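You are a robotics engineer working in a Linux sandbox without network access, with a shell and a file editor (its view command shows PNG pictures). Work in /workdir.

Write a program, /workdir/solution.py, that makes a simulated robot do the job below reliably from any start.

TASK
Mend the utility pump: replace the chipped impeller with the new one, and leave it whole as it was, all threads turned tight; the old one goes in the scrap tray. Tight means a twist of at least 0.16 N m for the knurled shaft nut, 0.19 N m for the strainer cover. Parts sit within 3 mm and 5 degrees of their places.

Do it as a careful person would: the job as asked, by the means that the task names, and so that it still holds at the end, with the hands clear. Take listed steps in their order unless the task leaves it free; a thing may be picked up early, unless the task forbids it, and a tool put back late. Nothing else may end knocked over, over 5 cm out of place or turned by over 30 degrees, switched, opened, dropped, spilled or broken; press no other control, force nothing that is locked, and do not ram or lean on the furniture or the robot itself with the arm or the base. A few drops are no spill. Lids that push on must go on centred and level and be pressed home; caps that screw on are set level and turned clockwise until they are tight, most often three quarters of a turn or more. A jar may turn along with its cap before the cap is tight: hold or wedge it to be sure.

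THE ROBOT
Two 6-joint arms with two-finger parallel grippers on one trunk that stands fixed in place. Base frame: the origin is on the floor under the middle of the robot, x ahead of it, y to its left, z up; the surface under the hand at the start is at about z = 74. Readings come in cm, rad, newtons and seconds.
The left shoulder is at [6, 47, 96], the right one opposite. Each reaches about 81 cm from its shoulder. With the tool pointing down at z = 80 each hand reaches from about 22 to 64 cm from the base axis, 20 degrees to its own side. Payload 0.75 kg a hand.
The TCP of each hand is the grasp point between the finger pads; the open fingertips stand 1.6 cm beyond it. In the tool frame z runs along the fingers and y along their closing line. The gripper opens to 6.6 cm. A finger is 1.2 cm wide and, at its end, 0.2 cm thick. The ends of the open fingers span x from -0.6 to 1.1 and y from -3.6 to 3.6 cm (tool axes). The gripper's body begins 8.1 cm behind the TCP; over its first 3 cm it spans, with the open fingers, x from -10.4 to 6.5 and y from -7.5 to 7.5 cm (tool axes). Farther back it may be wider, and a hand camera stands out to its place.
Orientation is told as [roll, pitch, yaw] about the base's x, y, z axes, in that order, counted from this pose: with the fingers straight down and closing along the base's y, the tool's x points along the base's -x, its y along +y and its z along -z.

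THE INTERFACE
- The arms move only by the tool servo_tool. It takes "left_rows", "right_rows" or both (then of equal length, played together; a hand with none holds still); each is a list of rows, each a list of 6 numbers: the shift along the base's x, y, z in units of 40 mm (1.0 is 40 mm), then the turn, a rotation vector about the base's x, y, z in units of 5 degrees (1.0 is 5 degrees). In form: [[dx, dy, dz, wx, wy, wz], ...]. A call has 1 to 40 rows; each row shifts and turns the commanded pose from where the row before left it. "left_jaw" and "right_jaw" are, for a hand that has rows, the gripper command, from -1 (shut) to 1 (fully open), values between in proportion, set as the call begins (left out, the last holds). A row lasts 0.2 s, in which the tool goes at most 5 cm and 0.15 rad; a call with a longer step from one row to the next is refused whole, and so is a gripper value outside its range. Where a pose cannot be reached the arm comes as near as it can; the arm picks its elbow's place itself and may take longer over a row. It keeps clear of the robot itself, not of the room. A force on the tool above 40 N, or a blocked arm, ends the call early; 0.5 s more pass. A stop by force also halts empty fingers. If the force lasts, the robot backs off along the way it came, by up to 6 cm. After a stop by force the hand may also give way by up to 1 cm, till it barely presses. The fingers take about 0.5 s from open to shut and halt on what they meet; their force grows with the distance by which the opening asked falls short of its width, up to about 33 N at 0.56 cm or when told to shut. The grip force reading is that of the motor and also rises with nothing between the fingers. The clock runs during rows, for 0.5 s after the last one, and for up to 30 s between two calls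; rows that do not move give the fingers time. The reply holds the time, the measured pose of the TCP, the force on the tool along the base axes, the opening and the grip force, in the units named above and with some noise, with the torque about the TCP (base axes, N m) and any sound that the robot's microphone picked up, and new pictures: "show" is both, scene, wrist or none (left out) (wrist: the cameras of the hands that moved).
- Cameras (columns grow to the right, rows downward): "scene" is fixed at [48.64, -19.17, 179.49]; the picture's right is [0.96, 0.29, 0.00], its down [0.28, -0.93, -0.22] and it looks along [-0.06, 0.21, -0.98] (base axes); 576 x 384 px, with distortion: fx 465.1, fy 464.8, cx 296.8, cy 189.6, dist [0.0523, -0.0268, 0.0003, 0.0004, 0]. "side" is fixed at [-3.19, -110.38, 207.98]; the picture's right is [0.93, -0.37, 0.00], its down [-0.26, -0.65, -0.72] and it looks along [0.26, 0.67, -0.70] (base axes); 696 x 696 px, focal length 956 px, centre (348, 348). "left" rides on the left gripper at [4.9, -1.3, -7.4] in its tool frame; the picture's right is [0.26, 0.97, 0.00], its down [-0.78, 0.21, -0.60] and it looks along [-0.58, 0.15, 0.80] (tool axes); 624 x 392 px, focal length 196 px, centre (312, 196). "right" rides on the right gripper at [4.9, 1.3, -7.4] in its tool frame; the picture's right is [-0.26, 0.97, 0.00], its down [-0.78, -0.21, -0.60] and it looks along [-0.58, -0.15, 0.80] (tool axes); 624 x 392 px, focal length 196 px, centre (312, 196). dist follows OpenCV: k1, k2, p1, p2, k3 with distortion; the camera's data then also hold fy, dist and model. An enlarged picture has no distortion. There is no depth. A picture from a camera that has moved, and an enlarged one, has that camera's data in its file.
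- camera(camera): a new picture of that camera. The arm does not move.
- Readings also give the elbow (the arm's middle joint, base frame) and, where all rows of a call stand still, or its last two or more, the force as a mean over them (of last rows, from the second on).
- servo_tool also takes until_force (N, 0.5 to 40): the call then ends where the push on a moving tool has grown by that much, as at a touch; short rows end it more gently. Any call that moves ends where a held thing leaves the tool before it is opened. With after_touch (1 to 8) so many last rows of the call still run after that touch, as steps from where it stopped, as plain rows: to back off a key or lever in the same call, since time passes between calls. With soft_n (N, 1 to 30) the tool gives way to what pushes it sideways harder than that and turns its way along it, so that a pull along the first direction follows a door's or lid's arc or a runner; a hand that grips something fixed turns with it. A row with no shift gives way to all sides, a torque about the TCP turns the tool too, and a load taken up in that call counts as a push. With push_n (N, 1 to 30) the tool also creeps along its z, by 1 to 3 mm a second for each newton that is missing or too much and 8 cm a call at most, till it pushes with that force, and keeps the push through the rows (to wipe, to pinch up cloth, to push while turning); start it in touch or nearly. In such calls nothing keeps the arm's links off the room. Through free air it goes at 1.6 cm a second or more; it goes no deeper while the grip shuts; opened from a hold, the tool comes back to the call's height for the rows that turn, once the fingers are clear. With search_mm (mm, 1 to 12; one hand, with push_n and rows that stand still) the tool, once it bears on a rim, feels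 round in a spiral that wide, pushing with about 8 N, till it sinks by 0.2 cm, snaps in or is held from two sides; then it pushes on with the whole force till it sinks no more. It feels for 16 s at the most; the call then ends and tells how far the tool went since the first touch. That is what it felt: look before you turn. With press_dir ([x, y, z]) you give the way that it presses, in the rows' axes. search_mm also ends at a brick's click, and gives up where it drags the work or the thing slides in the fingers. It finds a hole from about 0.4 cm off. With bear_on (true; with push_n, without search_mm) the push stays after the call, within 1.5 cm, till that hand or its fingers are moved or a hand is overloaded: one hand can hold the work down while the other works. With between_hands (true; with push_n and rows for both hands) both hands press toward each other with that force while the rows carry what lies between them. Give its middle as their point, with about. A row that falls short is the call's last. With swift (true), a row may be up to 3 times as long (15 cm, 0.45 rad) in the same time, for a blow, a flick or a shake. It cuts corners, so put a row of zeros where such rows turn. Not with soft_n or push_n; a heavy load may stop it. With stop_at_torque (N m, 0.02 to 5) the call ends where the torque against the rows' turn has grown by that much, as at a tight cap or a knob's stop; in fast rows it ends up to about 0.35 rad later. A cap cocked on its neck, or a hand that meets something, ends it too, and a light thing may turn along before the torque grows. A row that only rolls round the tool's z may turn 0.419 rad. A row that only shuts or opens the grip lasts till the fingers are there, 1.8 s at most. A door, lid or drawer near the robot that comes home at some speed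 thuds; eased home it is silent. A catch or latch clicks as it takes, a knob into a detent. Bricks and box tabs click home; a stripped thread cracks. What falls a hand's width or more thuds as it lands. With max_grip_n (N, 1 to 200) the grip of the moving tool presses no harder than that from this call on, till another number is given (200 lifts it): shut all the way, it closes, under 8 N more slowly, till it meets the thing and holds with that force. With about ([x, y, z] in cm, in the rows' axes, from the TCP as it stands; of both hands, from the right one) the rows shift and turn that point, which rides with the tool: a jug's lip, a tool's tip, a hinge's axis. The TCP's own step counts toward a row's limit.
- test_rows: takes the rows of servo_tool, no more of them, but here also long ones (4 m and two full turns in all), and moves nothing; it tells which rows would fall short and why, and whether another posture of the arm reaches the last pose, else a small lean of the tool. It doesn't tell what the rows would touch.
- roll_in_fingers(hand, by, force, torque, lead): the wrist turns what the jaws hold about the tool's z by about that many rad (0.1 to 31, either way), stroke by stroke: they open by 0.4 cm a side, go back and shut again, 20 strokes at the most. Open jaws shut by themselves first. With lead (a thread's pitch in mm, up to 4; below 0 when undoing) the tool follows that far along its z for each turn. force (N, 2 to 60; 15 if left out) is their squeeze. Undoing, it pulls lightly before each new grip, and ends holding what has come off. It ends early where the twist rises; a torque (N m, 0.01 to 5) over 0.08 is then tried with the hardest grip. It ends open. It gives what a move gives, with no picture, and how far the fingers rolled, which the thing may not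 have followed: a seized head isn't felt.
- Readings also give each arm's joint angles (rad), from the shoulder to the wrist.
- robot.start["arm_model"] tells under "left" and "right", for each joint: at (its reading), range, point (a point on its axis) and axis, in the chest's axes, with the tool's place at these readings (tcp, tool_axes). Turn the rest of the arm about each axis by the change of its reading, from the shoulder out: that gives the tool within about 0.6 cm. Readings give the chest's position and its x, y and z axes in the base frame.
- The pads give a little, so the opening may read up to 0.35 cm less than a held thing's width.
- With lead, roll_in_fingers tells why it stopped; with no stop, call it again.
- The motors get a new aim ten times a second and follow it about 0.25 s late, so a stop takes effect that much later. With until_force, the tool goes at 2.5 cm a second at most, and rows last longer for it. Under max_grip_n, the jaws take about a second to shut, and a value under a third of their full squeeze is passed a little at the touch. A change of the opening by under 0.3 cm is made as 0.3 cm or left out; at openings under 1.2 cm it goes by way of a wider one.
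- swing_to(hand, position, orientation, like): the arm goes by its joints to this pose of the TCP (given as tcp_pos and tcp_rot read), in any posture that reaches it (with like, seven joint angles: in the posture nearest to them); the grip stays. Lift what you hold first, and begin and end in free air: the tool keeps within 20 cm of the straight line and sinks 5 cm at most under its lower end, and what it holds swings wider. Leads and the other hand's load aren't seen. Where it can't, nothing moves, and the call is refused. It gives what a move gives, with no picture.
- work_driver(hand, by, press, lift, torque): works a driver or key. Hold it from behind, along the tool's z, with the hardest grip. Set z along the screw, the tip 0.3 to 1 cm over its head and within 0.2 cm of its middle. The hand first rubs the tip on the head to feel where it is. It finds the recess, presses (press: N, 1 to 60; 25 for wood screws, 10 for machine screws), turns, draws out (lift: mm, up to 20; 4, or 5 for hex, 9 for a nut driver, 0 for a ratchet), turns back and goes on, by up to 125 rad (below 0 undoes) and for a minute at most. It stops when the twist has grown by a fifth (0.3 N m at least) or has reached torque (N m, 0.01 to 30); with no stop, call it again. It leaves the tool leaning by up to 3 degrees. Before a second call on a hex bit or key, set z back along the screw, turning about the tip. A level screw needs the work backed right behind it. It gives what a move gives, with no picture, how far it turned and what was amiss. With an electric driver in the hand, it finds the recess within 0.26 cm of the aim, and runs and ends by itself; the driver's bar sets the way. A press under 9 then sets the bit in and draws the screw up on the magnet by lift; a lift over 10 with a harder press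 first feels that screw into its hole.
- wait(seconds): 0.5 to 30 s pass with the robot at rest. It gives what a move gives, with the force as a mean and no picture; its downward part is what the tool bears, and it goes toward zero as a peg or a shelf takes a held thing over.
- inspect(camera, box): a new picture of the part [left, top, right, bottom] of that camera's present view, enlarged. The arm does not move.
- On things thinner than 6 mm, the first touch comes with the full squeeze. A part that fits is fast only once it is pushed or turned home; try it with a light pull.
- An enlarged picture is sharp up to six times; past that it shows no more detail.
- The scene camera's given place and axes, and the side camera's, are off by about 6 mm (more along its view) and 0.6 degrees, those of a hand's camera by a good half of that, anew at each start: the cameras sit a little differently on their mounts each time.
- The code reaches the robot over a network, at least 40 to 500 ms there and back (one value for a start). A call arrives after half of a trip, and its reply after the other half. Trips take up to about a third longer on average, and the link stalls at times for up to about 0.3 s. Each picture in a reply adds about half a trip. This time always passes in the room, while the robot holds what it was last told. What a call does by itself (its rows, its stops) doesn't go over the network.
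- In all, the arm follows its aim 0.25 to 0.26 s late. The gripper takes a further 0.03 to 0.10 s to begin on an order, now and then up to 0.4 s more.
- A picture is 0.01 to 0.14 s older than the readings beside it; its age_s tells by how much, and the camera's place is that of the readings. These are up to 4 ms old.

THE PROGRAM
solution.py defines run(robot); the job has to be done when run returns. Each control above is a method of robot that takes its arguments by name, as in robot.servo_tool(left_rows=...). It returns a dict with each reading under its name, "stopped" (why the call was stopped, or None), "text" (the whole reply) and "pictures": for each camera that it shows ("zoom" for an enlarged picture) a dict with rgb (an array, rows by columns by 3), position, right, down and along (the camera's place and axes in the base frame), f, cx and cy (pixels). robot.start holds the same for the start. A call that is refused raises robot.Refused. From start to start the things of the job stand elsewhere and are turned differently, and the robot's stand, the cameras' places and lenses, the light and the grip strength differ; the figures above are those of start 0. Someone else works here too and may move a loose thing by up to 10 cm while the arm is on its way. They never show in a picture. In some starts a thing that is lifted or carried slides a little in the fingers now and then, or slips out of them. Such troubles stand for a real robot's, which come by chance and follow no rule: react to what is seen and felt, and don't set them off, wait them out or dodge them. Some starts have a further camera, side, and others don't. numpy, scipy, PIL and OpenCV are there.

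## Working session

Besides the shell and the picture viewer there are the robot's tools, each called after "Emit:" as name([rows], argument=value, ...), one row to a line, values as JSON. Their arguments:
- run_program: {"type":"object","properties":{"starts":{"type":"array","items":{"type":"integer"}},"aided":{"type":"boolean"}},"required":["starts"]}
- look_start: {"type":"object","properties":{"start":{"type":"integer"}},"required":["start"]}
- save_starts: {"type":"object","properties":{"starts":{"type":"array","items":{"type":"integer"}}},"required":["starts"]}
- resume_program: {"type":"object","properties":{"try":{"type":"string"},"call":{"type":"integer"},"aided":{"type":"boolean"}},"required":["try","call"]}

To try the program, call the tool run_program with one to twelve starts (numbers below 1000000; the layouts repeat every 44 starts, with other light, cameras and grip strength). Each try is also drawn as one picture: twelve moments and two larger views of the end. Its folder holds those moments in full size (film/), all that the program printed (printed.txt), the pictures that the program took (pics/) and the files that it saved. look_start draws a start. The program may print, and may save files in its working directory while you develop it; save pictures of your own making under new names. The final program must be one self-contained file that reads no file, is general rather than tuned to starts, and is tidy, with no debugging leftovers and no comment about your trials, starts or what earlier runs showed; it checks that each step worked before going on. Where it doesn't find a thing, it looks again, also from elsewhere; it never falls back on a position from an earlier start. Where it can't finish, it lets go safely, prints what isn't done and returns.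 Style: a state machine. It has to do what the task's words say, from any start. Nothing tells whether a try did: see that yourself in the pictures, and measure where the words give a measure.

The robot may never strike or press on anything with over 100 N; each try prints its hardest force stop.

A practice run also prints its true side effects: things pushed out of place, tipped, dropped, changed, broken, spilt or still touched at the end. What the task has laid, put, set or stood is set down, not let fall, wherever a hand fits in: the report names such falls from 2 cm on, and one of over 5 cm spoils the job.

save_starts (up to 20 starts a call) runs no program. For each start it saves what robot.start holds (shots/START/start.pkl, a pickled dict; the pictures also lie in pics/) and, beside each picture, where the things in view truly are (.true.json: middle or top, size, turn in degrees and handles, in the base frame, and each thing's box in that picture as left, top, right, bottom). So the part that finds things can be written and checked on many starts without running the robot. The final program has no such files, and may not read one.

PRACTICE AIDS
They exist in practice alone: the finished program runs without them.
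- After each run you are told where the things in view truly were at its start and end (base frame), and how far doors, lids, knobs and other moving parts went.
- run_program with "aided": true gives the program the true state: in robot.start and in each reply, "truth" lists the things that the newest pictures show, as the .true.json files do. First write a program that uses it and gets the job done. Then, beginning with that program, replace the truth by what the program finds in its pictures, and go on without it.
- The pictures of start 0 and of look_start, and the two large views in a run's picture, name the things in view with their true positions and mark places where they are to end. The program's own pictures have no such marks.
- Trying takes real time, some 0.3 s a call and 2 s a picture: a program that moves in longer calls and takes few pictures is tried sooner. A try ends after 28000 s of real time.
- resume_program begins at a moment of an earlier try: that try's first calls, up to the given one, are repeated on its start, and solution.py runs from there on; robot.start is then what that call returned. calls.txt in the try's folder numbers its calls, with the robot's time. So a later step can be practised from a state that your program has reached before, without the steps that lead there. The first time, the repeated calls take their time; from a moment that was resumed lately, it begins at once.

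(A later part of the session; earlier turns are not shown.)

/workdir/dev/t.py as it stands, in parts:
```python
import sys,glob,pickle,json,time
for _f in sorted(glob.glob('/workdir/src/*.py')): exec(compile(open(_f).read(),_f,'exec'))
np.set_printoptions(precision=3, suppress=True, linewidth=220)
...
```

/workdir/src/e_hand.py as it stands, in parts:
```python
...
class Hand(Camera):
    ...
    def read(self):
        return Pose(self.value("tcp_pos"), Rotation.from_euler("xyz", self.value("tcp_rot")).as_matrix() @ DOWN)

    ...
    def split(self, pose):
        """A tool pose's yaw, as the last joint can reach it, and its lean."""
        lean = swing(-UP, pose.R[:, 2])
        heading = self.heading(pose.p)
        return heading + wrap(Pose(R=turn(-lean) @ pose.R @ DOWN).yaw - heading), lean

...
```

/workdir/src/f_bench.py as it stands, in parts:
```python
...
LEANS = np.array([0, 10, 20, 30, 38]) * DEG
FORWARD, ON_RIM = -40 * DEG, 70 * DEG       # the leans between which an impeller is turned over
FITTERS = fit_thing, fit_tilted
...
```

Emit:
resume_program(try="053_start180", call=241, aided=true)

```text
start 180: the program ran to its end; ended at 539 s after 105 calls; force stops 0; side effects: pump impeller is still touched; picture: runs/056_start180/film.png
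truly, at the start (base frame, cm): new impeller middle [36.0, 2.5, 76.9], turned -90.0 degrees; strainer cover middle [43.5, 15.0, 90.3], turned -90.0 degrees; scrap tray inside top [64.8, -22.2, 74.4], turned -80.0 degrees; utility pump middle [45.0, 15.0, 83.0], turned -90.0 degrees; pump repair board middle [41.5, 15.0, 75.5], turned -90.0 degrees; leaflet middle [66.9, 8.9, 87.3], turned -83.0 degrees; scrap tray middle [64.8, -22.2, 75.3], turned -80.0 degrees
truly, at the end (base frame, cm): new impeller middle [34.9, -6.1, 79.9], turned -98.0 degrees; knurled shaft nut middle [33.3, 27.1, 76.0], turned 91.0 degrees; strainer cover middle [39.5, 35.2, 78.5], turned 39.0 degrees; chipped impeller middle [65.3, -21.7, 75.1], turned 142.0 degrees; scrap tray inside top [64.2, -22.5, 74.4], turned -79.0 degrees; utility pump middle [44.9, 15.1, 83.0], turned -90.0 degrees; pump repair board middle [41.5, 15.0, 75.5], turned -90.0 degrees; scrap tray middle [64.2, -22.5, 75.3], turned -79.0 degrees; leaflet middle [66.9, 8.9, 87.3], turned -83.0 degrees
[241 t0 r387] fetch new
fetch new: the new impeller has to be taken anew.
[303 t476 r476] re-lay new
[310 t485 r483] fetch new
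fetch new: the new impeller isn't where it was.
[319 t495 r505] re-lay new
[325 t514 r514] fetch new
[346 t539 r536] slip new on
```

```bash
cd /workdir && cut -c1-210 runs/056_start180/trace.txt | head -90
```

```text
241 t0 STATE fetch new real 387
242 t377    go [1]  r [ 30.   -46.55 103.86] y-0 [1.2 0.7] F[-1.  1. -5.] Mz-0.04 w6.58 
243 t381    go [1]  l [36.1   1.61 95.3 ] y-90 [0.2 1.2] F[-11.  15.  -4.] Mz0.14 w6.59 
244 t382    go [1]  l [36.23  1.47 90.  ] y-90 [0.1 1.2] F[ 2. -2.  3.] Mz0.1 w6.59 
245 t382     fit_board [16  0 15 42] d[-0.15 -0.1  -0.05] [-0.3 -0.1  0.1] err[0.4 0.4 0.2]
247 t382     fit_thing new impeller [35.83  2.79 76.15] y-0 t0.2 [14 13 14 14 14 14 51 29 30] sh0.95 | [36.0, 2.5, 76.9] [76.2, 77.5] y-90.0 t0
248 t387    go [1]  l [35.29  2.52 86.22] y-150 [ 20.3 -33.2] F[-1. -1.  2.] Mz0.1 w6.59 
249 t388    go [1]  l [35.28  2.57 82.96] y-150 [ 20.4 -33.2] F[ 1. -1.  4.] Mz0.04 w6.59 
251 t390    level [2]  l [35.22  2.8  81.82] y-151 [ 19.9 -35.1] F[  6. -11.  -3.] Mz0.01 w6.59 
252 t390     fit_thing new impeller [36.41  3.21 75.89] y2 t2.2 [12  9 13 14 14 13 41 22 30] sh0.82 | [36.0, 2.5, 76.9] [76.2, 77.5] y-90.0 t0
252 t390    level [0]  l [35.22  2.8  81.82] y-151 [ 19.9 -35.1] F[  6. -11.  -3.] Mz0.01 w6.59 
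256 t396    settle [4] True l [35.61  2.86 79.6 ] y-152 [ 18.8 -35.7] F[-2.  1.  2.] Mz0.05 w6.59 
257 t396     fit_thing new impeller [36.41  3.3  75.89] y2 t2.4 [13 13 14 14 14 13 38 21 27] sh0.82 | [36.0, 2.5, 76.9] [76.2, 77.5] y-90.0 t0
258 t398    level [1]  l [35.57  3.04 79.47] y-150 [ 20.6 -34.6] F[-5. 12.  3.] Mz-0.16 w6.59 
261 t402    settle [3] True l [35.71  2.91 77.69] y-150 [ 20.8 -34.3] F[-5. 13.  3.] Mz-0.04 w6.59 
262 t403    grab [1] True l [35.75  2.83 77.67] y-150 [ 20.5 -34.5] F[-2.  5.  3.] Mz-0.13 w5.49 | [36.1, 2.3, 76.9] [76.2, 77.6] y-90.0 t0
265 t407    go [1]  l [35.47  3.29 87.66] y-150 [ 24.4 -32.2] F[-0.  0. -4.] Mz0.0 w5.49 | [36.0, 3.0, 87.0] [86.1, 87.9] y-88.0 t4
266 t413    go [1]  l [44.22 -4.4  89.42] y-33 [-42.9 -64.4] F[-3.  0.  4.] Mz-0.09 w5.49 | [43.4, -5.7, 88.6] [84.8, 92.4] y69.0 t111
267 t414    go [1]  l [44.17 -4.21 86.1 ] y-33 [-42.9 -64.3] F[-2.  4.  5.] Mz-0.09 w5.49 | [43.3, -5.5, 85.2] [81.4, 89.0] y69.0 t110
267 t414    level [0]  l [44.17 -4.21 86.1 ] y-33 [-42.9 -64.3] F[-2.  4.  5.] Mz-0.09 w5.49 | [43.3, -5.5, 85.2] [81.4, 89.0] y69.0 t110
271 t420    settle [4] True l [44.57 -4.1  81.89] y-33 [-42.4 -64.2] F[-5.  7.  6.] Mz-0.06 w5.49 | [43.7, -5.4, 80.9] [77.1, 84.7] y69.0 t110
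273 t425    let_go [1]  l [44.77 -4.38 89.24] y-33 [-42.4 -64.2] F[ 5. -9. -8.] Mz0.08 w6.59 
273 t425 INVERTED
274 t427    go [1]  l [40.2  -1.35 88.96] y-30 [-15.4 -25.1] F[-8. 11. -0.] Mz0.02 w6.59 
275 t427     fit_board [25  0  0 36] d[-0.41  0.38 -0.43] [-0.5  0.1  1.5] err[0.5 0.7 0.5]
277 t427     fit_thing new impeller [42.36 -0.49 75.55] y18 t0.3 [ 0  1  2  0  2  0 16  0 16] sh0.18 | [42.5, -0.6, 76.1] [75.4, 76.7] y45.0 t180
277 t427     fit_thing new impeller [42.74 -0.53 74.89] y15 t1.4 [41 30] sh0.91 | [42.5, -0.6, 76.1] [75.4, 76.7] y45.0 t180
278 t435    go [1]  l [42.15 -0.09 87.97] y-194 [ -9.1 -37.2] F[-1.  3.  3.] Mz0.06 w6.59 
279 t436    go [1]  l [42.27 -0.12 82.06] y-195 [ -9.1 -37.6] F[ 2. -1.  4.] Mz0.03 w6.59 
281 t438    level [2]  l [42.02  0.07 80.98] y-196 [-10.8 -37.9] F[ 5. -9. -3.] Mz0.05 w6.59 
282 t438     fit_thing new impeller [43.27 -0.22 75.21] y20 t1.1 [ 0  0  2  1  0  0 14  0 30] sh0.23 | [42.5, -0.6, 76.1] [75.4, 76.7] y45.0 t180
282 t438     fit_thing new impeller [43.33 -0.23 74.86] y14 t0.1 [47 29] sh0.97 | [42.5, -0.6, 76.1] [75.4, 76.7] y45.0 t180
282 t438    level [0]  l [42.02  0.07 80.98] y-196 [-10.8 -37.9] F[ 5. -9. -3.] Mz0.05 w6.59 
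285 t444    settle [3] True l [42.47  0.05 78.62] y-197 [-11.6 -38.2] F[-3.  4.  3.] Mz0.1 w6.59 
286 t444     fit_thing new impeller [43.36 -0.11 75.24] y15 t0.7 [ 0  0  1  0  1  0 11  0 30] sh0.21 | [42.5, -0.6, 76.1] [75.4, 76.7] y45.0 t180
286 t444     fit_thing new impeller [43.43 -0.18 74.99] y16 t0.7 [38 25] sh0.81 | [42.5, -0.6, 76.1] [75.4, 76.7] y45.0 t180
286 t444    level [0]  l [42.47  0.05 78.62] y-197 [-11.6 -38.2] F[-3.  4.  3.] Mz0.1 w6.59 
290 t451    settle [4] True l [42.66  0.1  76.77] y-197 [-11.5 -38.1] F[-6. 10.  4.] Mz-0.13 w6.59 
291 t452    grab [1] True l [42.73  0.11 76.77] y-196 [-11.4 -38.3] F[-5.  7.  5.] Mz0.07 w5.43 | [42.6, -0.7, 76.1] [75.4, 76.8] y45.0 t180
294 t456    go [1]  l [42.27  0.73 86.16] y-196 [ -6.9 -35.6] F[ 1. -1. -5.] Mz-0.01 w5.43 | [42.6, 0.2, 85.6] [84.6, 86.5] y47.0 t176
295 t457    go [1]  l [42.3  0.6 87.1] y-196 [ -7.  -35.6] F[-0.  0. -5.] Mz0.03 w5.43 | [42.6, 0.1, 86.6] [85.6, 87.5] y47.0 t176
296 t463    go [1]  l [44.71 -5.96 88.76] y-34 [-39.  -57.1] F[-2.  3.  3.] Mz-0.1 w5.43 | [43.8, -6.8, 87.8] [84.0, 91.6] y-117.0 t77
297 t464    go [1]  l [44.71 -5.89 84.99] y-34 [-39.2 -57.5] F[-1.  2.  4.] Mz0.0 w5.43 | [43.7, -6.7, 83.8] [80.0, 87.6] y-117.0 t77
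297 t464    level [0]  l [44.71 -5.89 84.99] y-34 [-39.2 -57.5] F[-1.  2.  4.] Mz0.0 w5.43 | [43.7, -6.7, 83.8] [80.0, 87.6] y-117.0 t77
301 t470    settle [4] True l [44.47 -6.28 80.54] y-34 [-39.  -57.1] F[-4.  8.  7.] Mz-0.13 w5.43 | [43.4, -7.0, 79.3] [75.5, 83.1] y-118.0 t78
303 t476    let_go [1]  l [44.62 -6.61 87.63] y-34 [-38.8 -57.2] F[  6. -10.  -6.] Mz0.1 w6.6 
303 t476 SETBACK the new impeller has to be taken anew
303 t476 STATE re-lay new real 476
304 t477    go [1]  l [44.26 -6.49 92.75] y-34 [-37.9 -55.4] F[-1. -0. -7.] Mz0.12 w6.6 
305 t478    go [1]  l [44.23 -6.47 93.41] y-34 [-37.9 -55.4] F[-0. -0. -6.] Mz0.09 w6.6 
306 t484    go [1]  l [44.78  3.6  95.31] y90 [-38.    0.7] F[-8.  5. -0.] Mz-0.05 w6.6 
307 t485    go [1]  l [44.94  3.47 95.02] y90 [-38.4   0.4] F[ 1. -1.  4.] Mz0.0 w6.6 
308 t485     fit_board [39  0 26 50] d[-0.28 -1.08  0.35] [-1.1  1.9 -3.2] err[0.2 0.3 0.1]
310 t485     fit_thing new impeller [41.08 -4.88 75.37] y-8 t0.5 [14 14 14 14 14 14 52 29 30] sh0.96 | [41.3, -5.2, 76.1] [75.4, 76.7] y-98.0 t0
310 t485 STATE fetch new real 483
311 t491    go [1]  l [38.68 -2.43 93.57] y-38 [-12.3 -14.6] F[-9. 14. -2.] Mz0.09 w6.6 
312 t492    go [1]  l [38.8  -2.56 89.98] y-38 [-12.8 -14.9] F[ 0. -2.  4.] Mz0.07 w6.6 
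313 t492     fit_board [26  0  0 47] d[0.02 1.28 0.13] [ 0.7 -0.4  1.6] err[0.5 0.8 0.5]
315 t492     fit_thing new impeller [41.26 -5.15 74.98] y-8 t1.1 [14 14 14 14 14 13 47 28 30] sh0.92 | [41.3, -5.2, 76.1] [75.4, 76.7] y-98.0 t0
316 t494    go [1]  l [40.69 -5.04 85.7 ] y-39 [-12.5 -14.6] F[-11.  16.  -0.] Mz-0.02 w6.6 
317 t495    go [1]  l [40.99 -5.27 82.26] y-39 [-12.9 -15. ] F[ 1. -2.  3.] Mz-0.06 w6.6 
317 t495    level [0]  l [40.99 -5.27 82.26] y-39 [-12.9 -15. ] F[ 1. -2.  3.] Mz-0.06 w6.6 
318 t495     fit_thing new impeller [42.03 -5.16 74.99] y-35 t0.1 [0 0 3 0 0 2 3 1 0] sh0.04 | [34.8, -6.5, 76.1] [75.4, 76.7] y-99.0 t0
318 t495     fit_thing new impeller [41.74 -5.56 74.9 ] y-29 t0.2 [3 2] sh0.06 | [34.8, -6.5, 76.1] [75.4, 76.7] y-99.0 t0
319 t495     fit_tilted new impeller [41.24 -4.58 74.29] y-24 t31.1 [0 5 0 0 3 2 5 3 0] sh0.09 | [34.8, -6.5, 76.1] [75.4, 76.7] y-99.0 t0
319 t495     fit_tilted new impeller [40.3  -5.02 74.9 ] y-8 t31.8 [9 1] sh0.13 | [34.8, -6.5, 76.1] [75.4, 76.7] y-99.0 t0
319 t495 SETBACK the new impeller isn't where it was
319 t495 STATE re-lay new real 505
320 t510    go [1]  l [40.63 -4.77 86.36] y-38 [-11.1 -13.6] F[ 0. -0. -5.] Mz0.07 w6.6 
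321 t511    go [1]  l [40.83 -5.05 87.96] y-38 [-11.4 -13.9] F[-3.  2. -4.] Mz0.06 w6.6 
322 t514    go [1]  l [42.24  0.34 88.28] y-97 [-28.1   6.6] F[ 12. -11.  -3.] Mz0.14 w6.6 
323 t514     fit_board [15  0 12 50] d[-0.07 -0.93 -0.02] [-0.3  0.1 -0.9] err[0.4 0.3 0.3]
325 t514     fit_thing new impeller [34.77 -6.06 75.33] y-9 t0.0 [14 14 12 14 13 14 29 28 30] sh0.82 | [34.8, -6.5, 76.1] [75.4, 76.7] y-99.0 t0
325 t514 STATE fetch new real 514
326 t516    go [1]  l [35.35 -2.61 89.67] y-99 [-18.1   5.6] F[-2.  4. -4.] Mz-0.08 w6.6 
327 t516     fit_board [13  0 10 49] d[0.14 0.53 0.21] [ 0.8 -0.3  0.2] err[0.5 0.5 0.4]
329 t516     fit_thing new impeller [34.62 -6.23 75.27] y-9 t0.3 [14 14 14 14 14 14 41 28 30] sh0.90 | [34.8, -6.5, 76.1] [75.4, 76.7] y-99.0 t0
330 t520    go [1]  l [34.59 -5.96 86.98] y-39 [-12.4 -14.8] F[-6. 15. -0.] Mz-0.09 w6.6 
331 t522    go [1]  l [34.68 -6.11 83.11] y-39 [-12.9 -15. ] F[ 1. -1.  4.] Mz-0.09 w6.6 
331 t522    level [0]  l [34.68 -6.11 83.11] y-39 [-12.9 -15. ] F[ 1. -1.  4.] Mz-0.09 w6.6 
332 t522     fit_thing new impeller [35.06 -5.83 74.94] y-7 t1.4 [14 13 14 14 14 13 49 28 30] sh0.93 | [34.8, -6.5, 76.1] [75.4, 76.7] y-99.0 t0
332 t522    level [0]  l [34.68 -6.11 83.11] y-39 [-12.9 -15. ] F[ 1. -1.  4.] Mz-0.09 w6.6 
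336 t528    settle [4] True l [34.95 -5.81 78.85] y-39 [-13.  -14.9] F[-0. -1.  3.] Mz0.09 w6.6 
337 t528     fit_thing new impeller [35.04 -5.85 74.85] y-7 t1.4 [13 13 13 14 14 14 39 28 30] sh0.87 | [34.8, -6.5, 76.1] [75.4, 76.7] y-99.0 t0
337 t528    level [0]  l [34.95 -5.81 78.85] y-39 [-13.  -14.9] F[-0. -1.  3.] Mz0.09 w6.6 
342 t534    settle [5] True l [35.08 -5.76 76.87] y-39 [-12.4 -14.8] F[-4.  9.  2.] Mz-0.08 w6.6 
343 t536    grab [1] True l [35.09 -5.75 76.87] y-39 [-12.5 -14.8] F[-4.  8.  4.] Mz-0.01 w5.49 | [34.9, -6.4, 76.1] [75.4, 76.8] y-99.0 t0
346 t539     fit_thing new impeller [35.   -5.53 78.59] y-7 t1.7 [14 10 14 14 12 14 33 28 30] sh0.86 | [34.9, -6.1, 79.9] [79.1, 80.6] y-98.0 t1
346 t539    _well_held [1] True  
346 t539 STATE slip new on real 536
```

View /workdir/runs/056_start180/film.png

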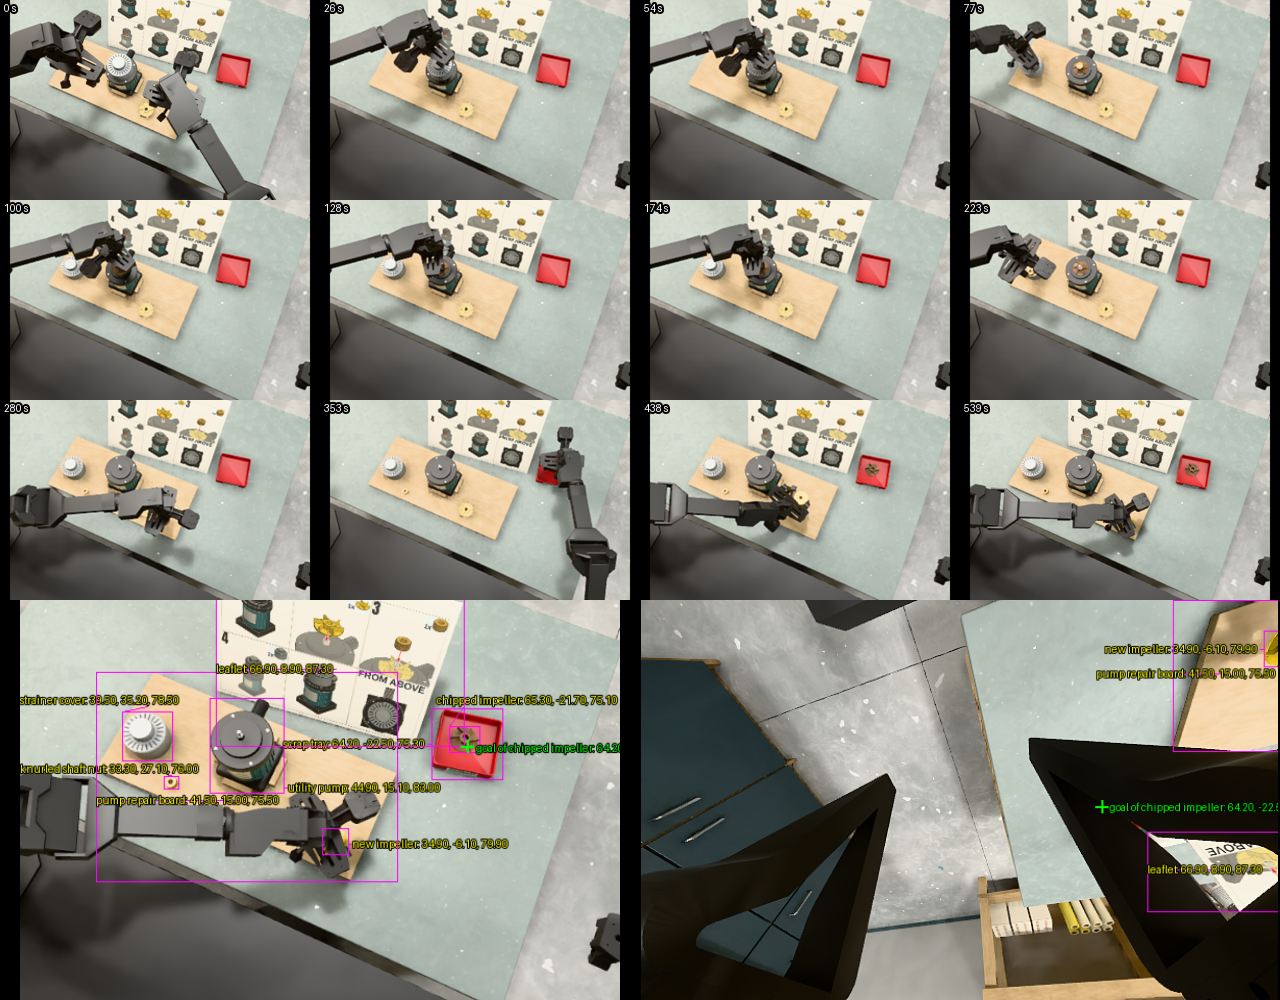

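```bash
cd /workdir && sed -i 's/FORWARD, ON_RIM = -40 \* DEG, 70 \* DEG /FORWARD, ON_RIM = -40 * DEG, 73 * DEG /' src/f_bench.py && cp -r src src_056; grep -n -E "STATE|SETBACK|SOUND" runs/042_start188/trace.txt | tail -32 | head -20 | cut -c1-160; awk '$1>=505 && $1<=548' runs/042_start188/trace.txt | cut -c1-200 | head -50
```

```text
16:19 t18 STATE unscrew cover real 17
38:52 t73 STATE park cover real 70
50:72 t102 STATE unscrew nut real 100
120:149 t249 STATE park nut real 270
131:168 t276 STATE pull old real 300
150:186 t307 STATE pass old on real 338
160:208 t337 STATE fetch old real 381
177:228 t359 STATE scrap old real 403
205:266 t415 STATE check tray real 468
212:272 t422 STATE fetch new real 473
228:290 t444 STATE slip new on real 494
261:332 t500 STATE press new home real 575
298:364 t553 STATE fetch nut real 642
317:385 t576 STATE start nut real 663
338:412 t620 STATE tighten nut real 728
424:507 t838 STATE fetch cover real 1004
440:528 t865 STATE start cover real 1030
443:530 t870   SOUND heard: thud
445:530 t870 STATE fetch cover real 1034
473:572 t923 SETBACK the strainer cover is nowhere to be seen
505 t834    roll [1]  r [38.97 -1.43 91.66] y197 [-0.1  0.3] F[15. 20.  0.] Mz0.37 w2.15 | [38.3, -0.2, 90.1] [89.5, 90.7] y-80.0 t0
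506 t836    roll [1]  r [38.97 -1.43 91.66] y195 [-0.   0.4] F[14. 20.  1.] Mz0.43 w2.15 | [38.3, -0.2, 90.1] [89.5, 90.7] y-82.0 t0
506 t836    _snug [3] True  
507 t838    let_go [1]  r [38.85 -1.43 95.95] y194 [ 0.9 -0.1] F[-10. -14.  -4.] Mz0.06 w3.56 
507 t838 STATE fetch cover real 1004
508 t844    go [1]  r [ 42.93 -22.83  95.18] y36 [0.3 0.7] F[10.  7.  1.] Mz0.09 w6.57 
509 t845    go [1]  r [ 42.89 -22.86  90.69] y36 [ 1.  -0.5] F[0. 2. 4.] Mz0.1 w6.57 
510 t845     fit_board [16  0  1 21] d[0.29 0.32 0.24] [ 0.5 -0.1 -0.6] err[0.8 1.  0.3]
512 t845     fit_thing strainer cover [ 40.8  -23.11  75.35] y3 t0.8 [138  18] sh0.89 | [40.3, -22.0, 78.5] [75.4, 81.5] y4.0 t0
513 t848    go [1]  r [ 41.04 -23.31  86.81] y35 [ 0.8 -0.6] F[3. 0. 3.] Mz0.11 w5.78 
514 t849    level [1]  r [ 40.68 -23.48  86.55] y34 [0.1 0.5] F[-6. -6.  1.] Mz0.09 w5.78 
515 t849     fit_thing strainer cover [ 40.81 -23.22  75.37] y3 t0.5 [126  25] sh0.93 | [40.3, -22.0, 78.5] [75.4, 81.5] y4.0 t0
515 t849    level [0]  r [ 40.68 -23.48  86.55] y34 [0.1 0.5] F[-6. -6.  1.] Mz0.09 w5.78 
520 t856    settle [5] True r [ 40.82 -23.25  83.36] y34 [0.3 0. ] F[ 1. -1.  2.] Mz0.05 w5.78 
521 t856     fit_thing strainer cover [ 40.78 -23.26  75.37] y3 t0.4 [113  24] sh0.92 | [40.3, -22.0, 78.5] [75.4, 81.5] y4.0 t0
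521 t856    level [0]  r [ 40.82 -23.25  83.36] y34 [0.3 0. ] F[ 1. -1.  2.] Mz0.05 w5.78 
524 t861    settle [3] True r [ 40.86 -23.21  81.65] y34 [ 0.4 -0.1] F[ 0. -0.  3.] Mz-0.04 w5.78 
525 t862    grab [1] True r [ 40.85 -23.25  81.6 ] y34 [ 0.4 -0.1] F[2. 2. 5.] Mz0.04 w4.16 | [40.3, -22.0, 78.5] [75.4, 81.5] y4.0 t0
528 t865     fit_thing strainer cover [ 40.3  -23.52  79.25] y3 t1.6 [75 22] sh0.92 | [39.9, -22.2, 82.4] [79.1, 85.6] y4.0 t2
528 t865    _well_held [0] True  
528 t865 STATE start cover real 1030
529 t868    go [1]  r [ 40.18 -23.46  89.36] y35 [-1.   2.9] F[ 1.  2. -6.] Mz-0.13 w4.16 | [39.5, -22.4, 86.2] [82.9, 89.6] y5.0 t3
530 t870   STOP stopped in row 6 (right hand): the held thing left the tool; the commanded pose is now the measured one
530 t870   SOUND heard: thud
530 t870    go [1] stopped in row 6 (right hand): the held thing left the tool; the commanded pose is now the measured one r [ 35.41 -35.16  97.39] y18 [-0.   0.5] F[ 0. -1.  0.] Mz0.04 w0.0 | [41.9, 
530 t870 STATE fetch cover real 1034
531 t872    go [1]  r [ 37.28 -35.32  89.87] y22 [ 0.6 -0.3] F[1. 1. 4.] Mz-0.07 w6.57 
532 t872     fit_board [ 5  0  0 43] d[0.06 0.25 0.25] [ 0.3 -0.1  0. ] err[1.  0.9 0.3]
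535 t876    go [1]  r [ 35.56 -33.28  89.6 ] y113 [0.3 1.4] F[-1. -1.  0.] Mz-0.12 w6.57 
536 t876     fit_board [15 14 48 42] d[0.03 0.22 0.31] [ 0.6 -0.3 -0.1] err[0.1 0.5 0.1]
538 t876     fit_thing strainer cover [ 18.96 -39.04  72.39] y-1 t0.4 [7 5] sh0.08 | [31.5, -51.6, 77.7] [71.9, 83.5] y92.0 t136
540 t876     fit_tilted strainer cover [ 22.3  -38.12  72.59] y-2 t31.2 [9 9] sh0.10 | [31.5, -51.6, 77.7] [71.9, 83.5] y92.0 t136
541 t889    go [1]  r [ 29.95 -46.6  103.7 ] y1 [0.1 0.9] F[ 0.  1. -4.] Mz0.09 w6.57 
544 t889     fit_thing strainer cover [38.76 -6.33 74.94] y4 t0.8 [16  5] sh0.12 | [31.5, -51.6, 77.7] [71.9, 83.5] y92.0 t136
546 t889     fit_thing strainer cover [59.32  2.02 75.03] y0 t0.4 [18 18] sh0.21 | [31.5, -51.6, 77.7] [71.9, 83.5] y92.0 t136
547 t889     fit_thing strainer cover [ 31.91 -59.6   74.1 ] y3 t0.3 [12  5] sh0.10 | [31.5, -51.6, 77.7] [71.9, 83.5] y92.0 t136
548 t889     fit_thing strainer cover [39.39 -6.04 75.82] y-7 t0.7 [17  5] sh0.13 | [31.5, -51.6, 77.7] [71.9, 83.5] y92.0 t136
```

View /workdir/runs/042_start188/film.png

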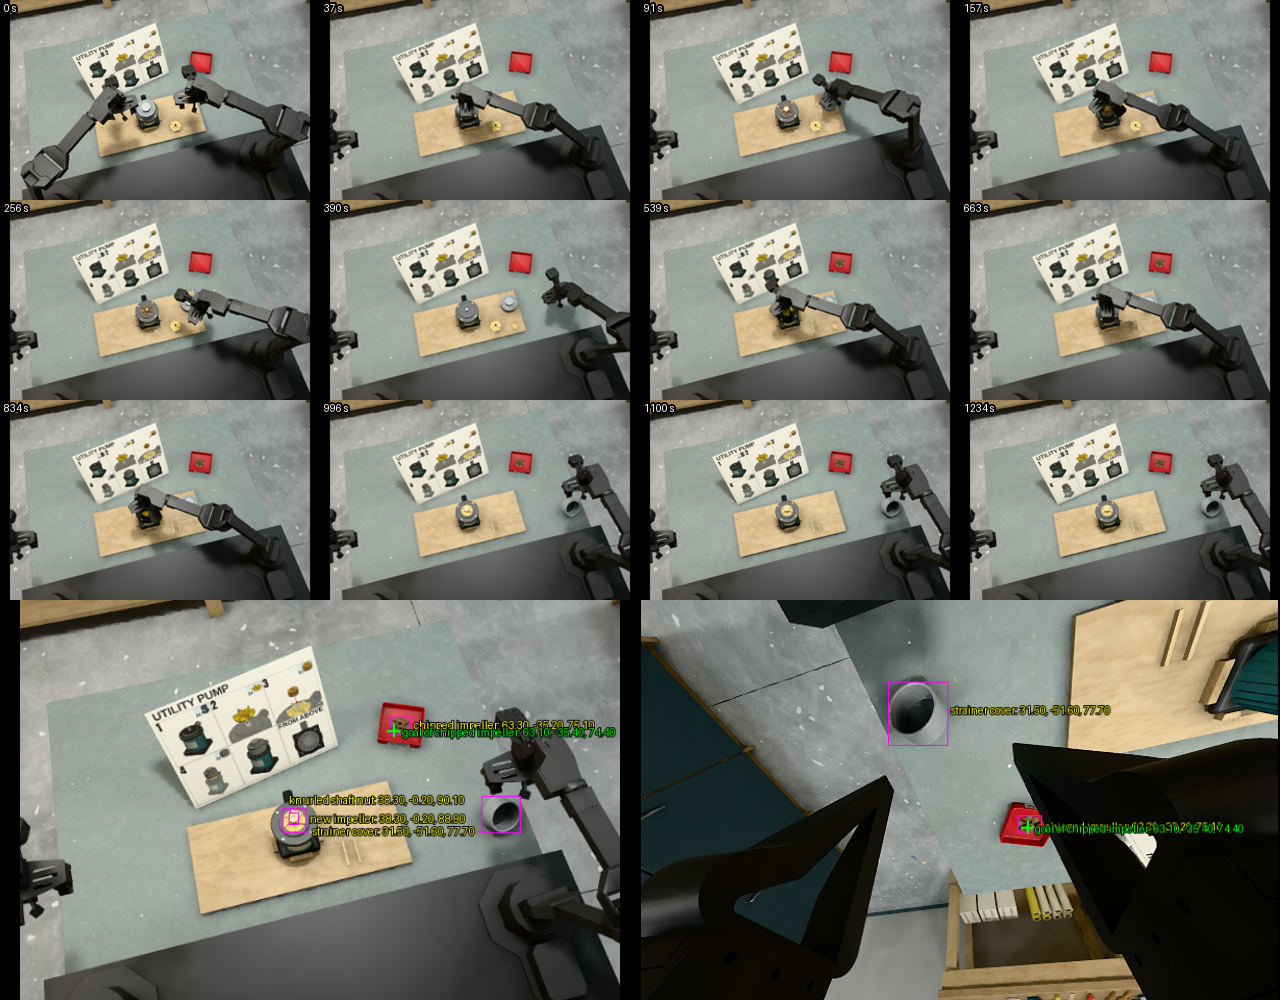

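```bash
cd /workdir && cat > dev/lint.py <<'E'
import ast,re,glob,collections
src=''.join(open(f).read() for f in sorted(glob.glob('/workdir/src/*.py')))
t=ast.parse(src); words=collections.Counter(re.findall(r'[A-Za-z_]\w*',re.sub(r'"""[\s\S]*?"""|#.*','',src)))
names=set()
for n in ast.walk(t):
    if isinstance(n,(ast.FunctionDef,ast.ClassDef)): names.add(n.name)
    if isinstance(n,ast.Name) and isinstance(n.ctx,ast.Store): names.add(n.id)
    if isinstance(n,ast.Attribute) and isinstance(n.ctx,ast.Store): names.add(n.attr)
    if isinstance(n,ast.alias): names.add(n.asname or n.name)
print('once:',[n for n in names if words[n]<2])
loads={n.attr for n in ast.walk(t) if isinstance(n,ast.Attribute) and isinstance(n.ctx,ast.Load)}
print('attr never read:',{n.attr for n in ast.walk(t) if isinstance(n,ast.Attribute) and isinstance(n.ctx,ast.Store)}-loads)
for f in ast.walk(t):
    if isinstance(f,ast.FunctionDef):
        st={n.id for n in ast.walk(f) if isinstance(n,ast.Name) and isinstance(n.ctx,ast.Store)}|{a.arg for a in f.args.args}
        ld={n.id for n in ast.walk(f) if isinstance(n,ast.Name) and isinstance(n.ctx,ast.Load)}
        if st-ld-{'_','self'}: print('unused in',f.name,st-ld-{'_','self'})
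L=src.split('\n'); print(len(L),'lines;',[(w,sum(len(l)>w for l in L)) for w in (100,110,120,125,130)])
import sys
if len(sys.argv)>1:
    for f in sorted(glob.glob('/workdir/src/*.py')):
        for i,l in enumerate(open(f)):
            if len(l)-1>int(sys.argv[1]): print(f[-11:],i+1,l.rstrip())
E
python3 dev/lint.py 120
```

```text
once: ['__call__', 'run', '__matmul__']
attr never read: {'errors'}
unused in pump_shape {'eye'}
unused in impeller_shape {'eye'}
unused in shape {'eye'}
unused in scrap {'part'}
1831 lines; [(100, 182), (110, 99), (120, 35), (125, 12), (130, 5)]
c_shapes.py 56         return [Edges(END_FOR_END(edges.points), edges.tangents @ END_FOR_END.R.T) for edges in nut_shape(END_FOR_END(eye))]
c_shapes.py 69     vanes = [Edges(*joined([line(Q @ [1.1, y, 1.33], Q @ [2.65, y, 1.33], 7) for y in (-0.784, -0.568)])) for Q in turns]
c_shapes.py 130         return pose(np.concatenate([arc(self.radius + margin, z, 12)[0] for z in (0, min(self.height, self.face + 0.6))]))
c_shapes.py 147 OLD = Thing("chipped impeller", impeller_shape, 2.85, 1.3, 60 * DEG, IMPELLER_RINGS, "red", 0.7, 5.48, 6.6, 0.95, 0.3, 1.0)
c_shapes.py 148 NEW = Thing("new impeller", impeller_shape, 2.85, 1.3, 60 * DEG, IMPELLER_RINGS, "yellow", 0.7, 5.48, 6.6, 0.95, 0.3, 1.0)
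c_shapes.py 191     cues = [(ring_map, 0.12, 0.2)] * bool(thing.rings) + [(blob_map, max(0.2, thing.radius / 8), 0.04)] * bool(thing.channel)
c_shapes.py 208         fit = max(fit, fit_near(view, thing, Pose(fit.pose.p, guess.R), doubt / 2, depth, tilt), key=lambda fit: fit.count)
c_shapes.py 225     starts = [guess.moved(rotation=tilt, pivot=guess([0, 0, thing.face])) for angle, n in rounds for tilt in arc(angle, 0, n)[0]]
c_shapes.py 248     """Tells apart things of like shape: the impellers and their sides, the tray from the board's corner, the nut from much else."""
c_shapes.py 270     return fit_edges(view, pump_shape, start, [doubt, doubt, 0.4, 0.3 * DEG, 0.3 * DEG, 3 * DEG], [7, 5, 3, 2, 2], guess)
c_shapes.py 319     fit = fit_edges(view, shape, guess, [0.4] * 3 + [0.35 * DEG] * 3, [4 * k, 3 * k, 1.5 * k, k, 2], Pose(), mount.p, 0.7)
c/e_hand.py 89             frame, u = np.array([whole.width, whole.height]), np.clip(whole.pixels(points), 0, [whole.width, whole.height])
c/e_hand.py 145         mount = find_mount(self.zoom([0.34 * width, 0.27 * height, 0.66 * width, 0.59 * height]), self.name, self.opening)
c/e_hand.py 210         return self.eased(tool.moved(rotation=lean * (MAX_LEAN / max(size(lean), MAX_LEAN) - 1), pivot=foot), self.grip.p)
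/f_bench.py 51         """The posts that count for a grasp at foot. Something tall may stand beyond the board, or beyond a part beside it."""
/f_bench.py 79             stops = [hand.eased(pose.raised(safe - pose.p[2]), spare=ROOMY) for pose in (here, target) if safe - pose.p[2] > 0.9]
/f_bench.py 110         return view.on_plane(face, (BOARD_Z if on_board and thing is not TRAY else TABLE_Z) + thing.face) - UP * thing.face
/f_bench.py 113         """A picture that holds these points, with what hides the thing marked: a load, and the pump and cover if it lies low."""
/f_bench.py 120                 view.hide(self.places[COVER](np.r_[arc(COVER.radius, 1.5, 16)[0], arc(COVER.radius, COVER.face, 16)[0]]))
/f_bench.py 140             slid = doubt > 2 and np.any(fit.agree < 0.25 * fit.seen - 1)    # a box's fit may slide along two of its sides
/f_bench.py 142             if fit.share >= 0.52 and fit.count >= (20 if doubt > 1 else 14) and not (slid or hub) and is_like(view, side, fit):
/f_bench.py 159             self.vanes[thing] = np.ones(3) if overturned else (fit.agree[:6] / np.maximum(fit.seen[:6], 1)).reshape(2, 3).min(0)
/f_bench.py 198         """Measures how the load sits in the fingers, where it may have slid or pivoted; gives whether it was made out."""
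/f_bench.py 267             return [(grasp_pose(part, pose.p, yaw, lean).moved(rotation=tilt, pivot=pose.p), drawback + lean) for yaw, drawback in yaws]
/f_bench.py 278                 drawback += sum(size(tool.p - tried.p) < 4 and size(rotvec(tool.R @ tried.R.T)) < 40 * DEG for tried in self.tried)
/f_bench.py 283         """How far the tool has to lean to reach into the tray; some lean also keeps its body back from what stands there."""
/f_bench.py 286         return next((lean for lean in leans if hand.slack(grasp_pose(OLD, foot, hand.heading(foot), lean)) > 2), leans[-1])
/f_bench.py 300         """The free spots of the board for a thing of this radius: in the board's frame, as a foot, and the room round it."""
/f_bench.py 314             liking = 0.1 * min(room, 6) + (0.04 * min(end * spot[1], 20) - 0.03 * abs(spot[0] + 2) if part.thread else 0)
/f_bench.py 327             taking = self.any_grasp(part, rest.raised(part.radius))[0] if on_side(rest) else self.own_grasp(part, level)[0]
/f_bench.py 328             if taking < 0.8 and hand is not self.taker(part) and not on_side(rest):     # the taker can move it on from there
/f_bench.py 389                 options.append((min(self.merit(hand, tool, part, posts), wrist) + 0.1 * min(room, 6) - abs(turned), foot, tool))
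rc/g_job.py 28         self.worker = max(self.hands, key=lambda hand: hand.slack(grasp_pose(COVER, self.pump.p, 0)) + 2 * (hand is self.scrapper))
rc/g_job.py 207         """How far the impeller is turned in its play on the hexagon, allowing for the nut to drag it clockwise a little."""
rc/g_job.py 246             angle = min(hand.split(hand.pose)[0] - yaw + STROKE, (ROWS - 0.5) * step)       # one call, one baseline for the torque
```

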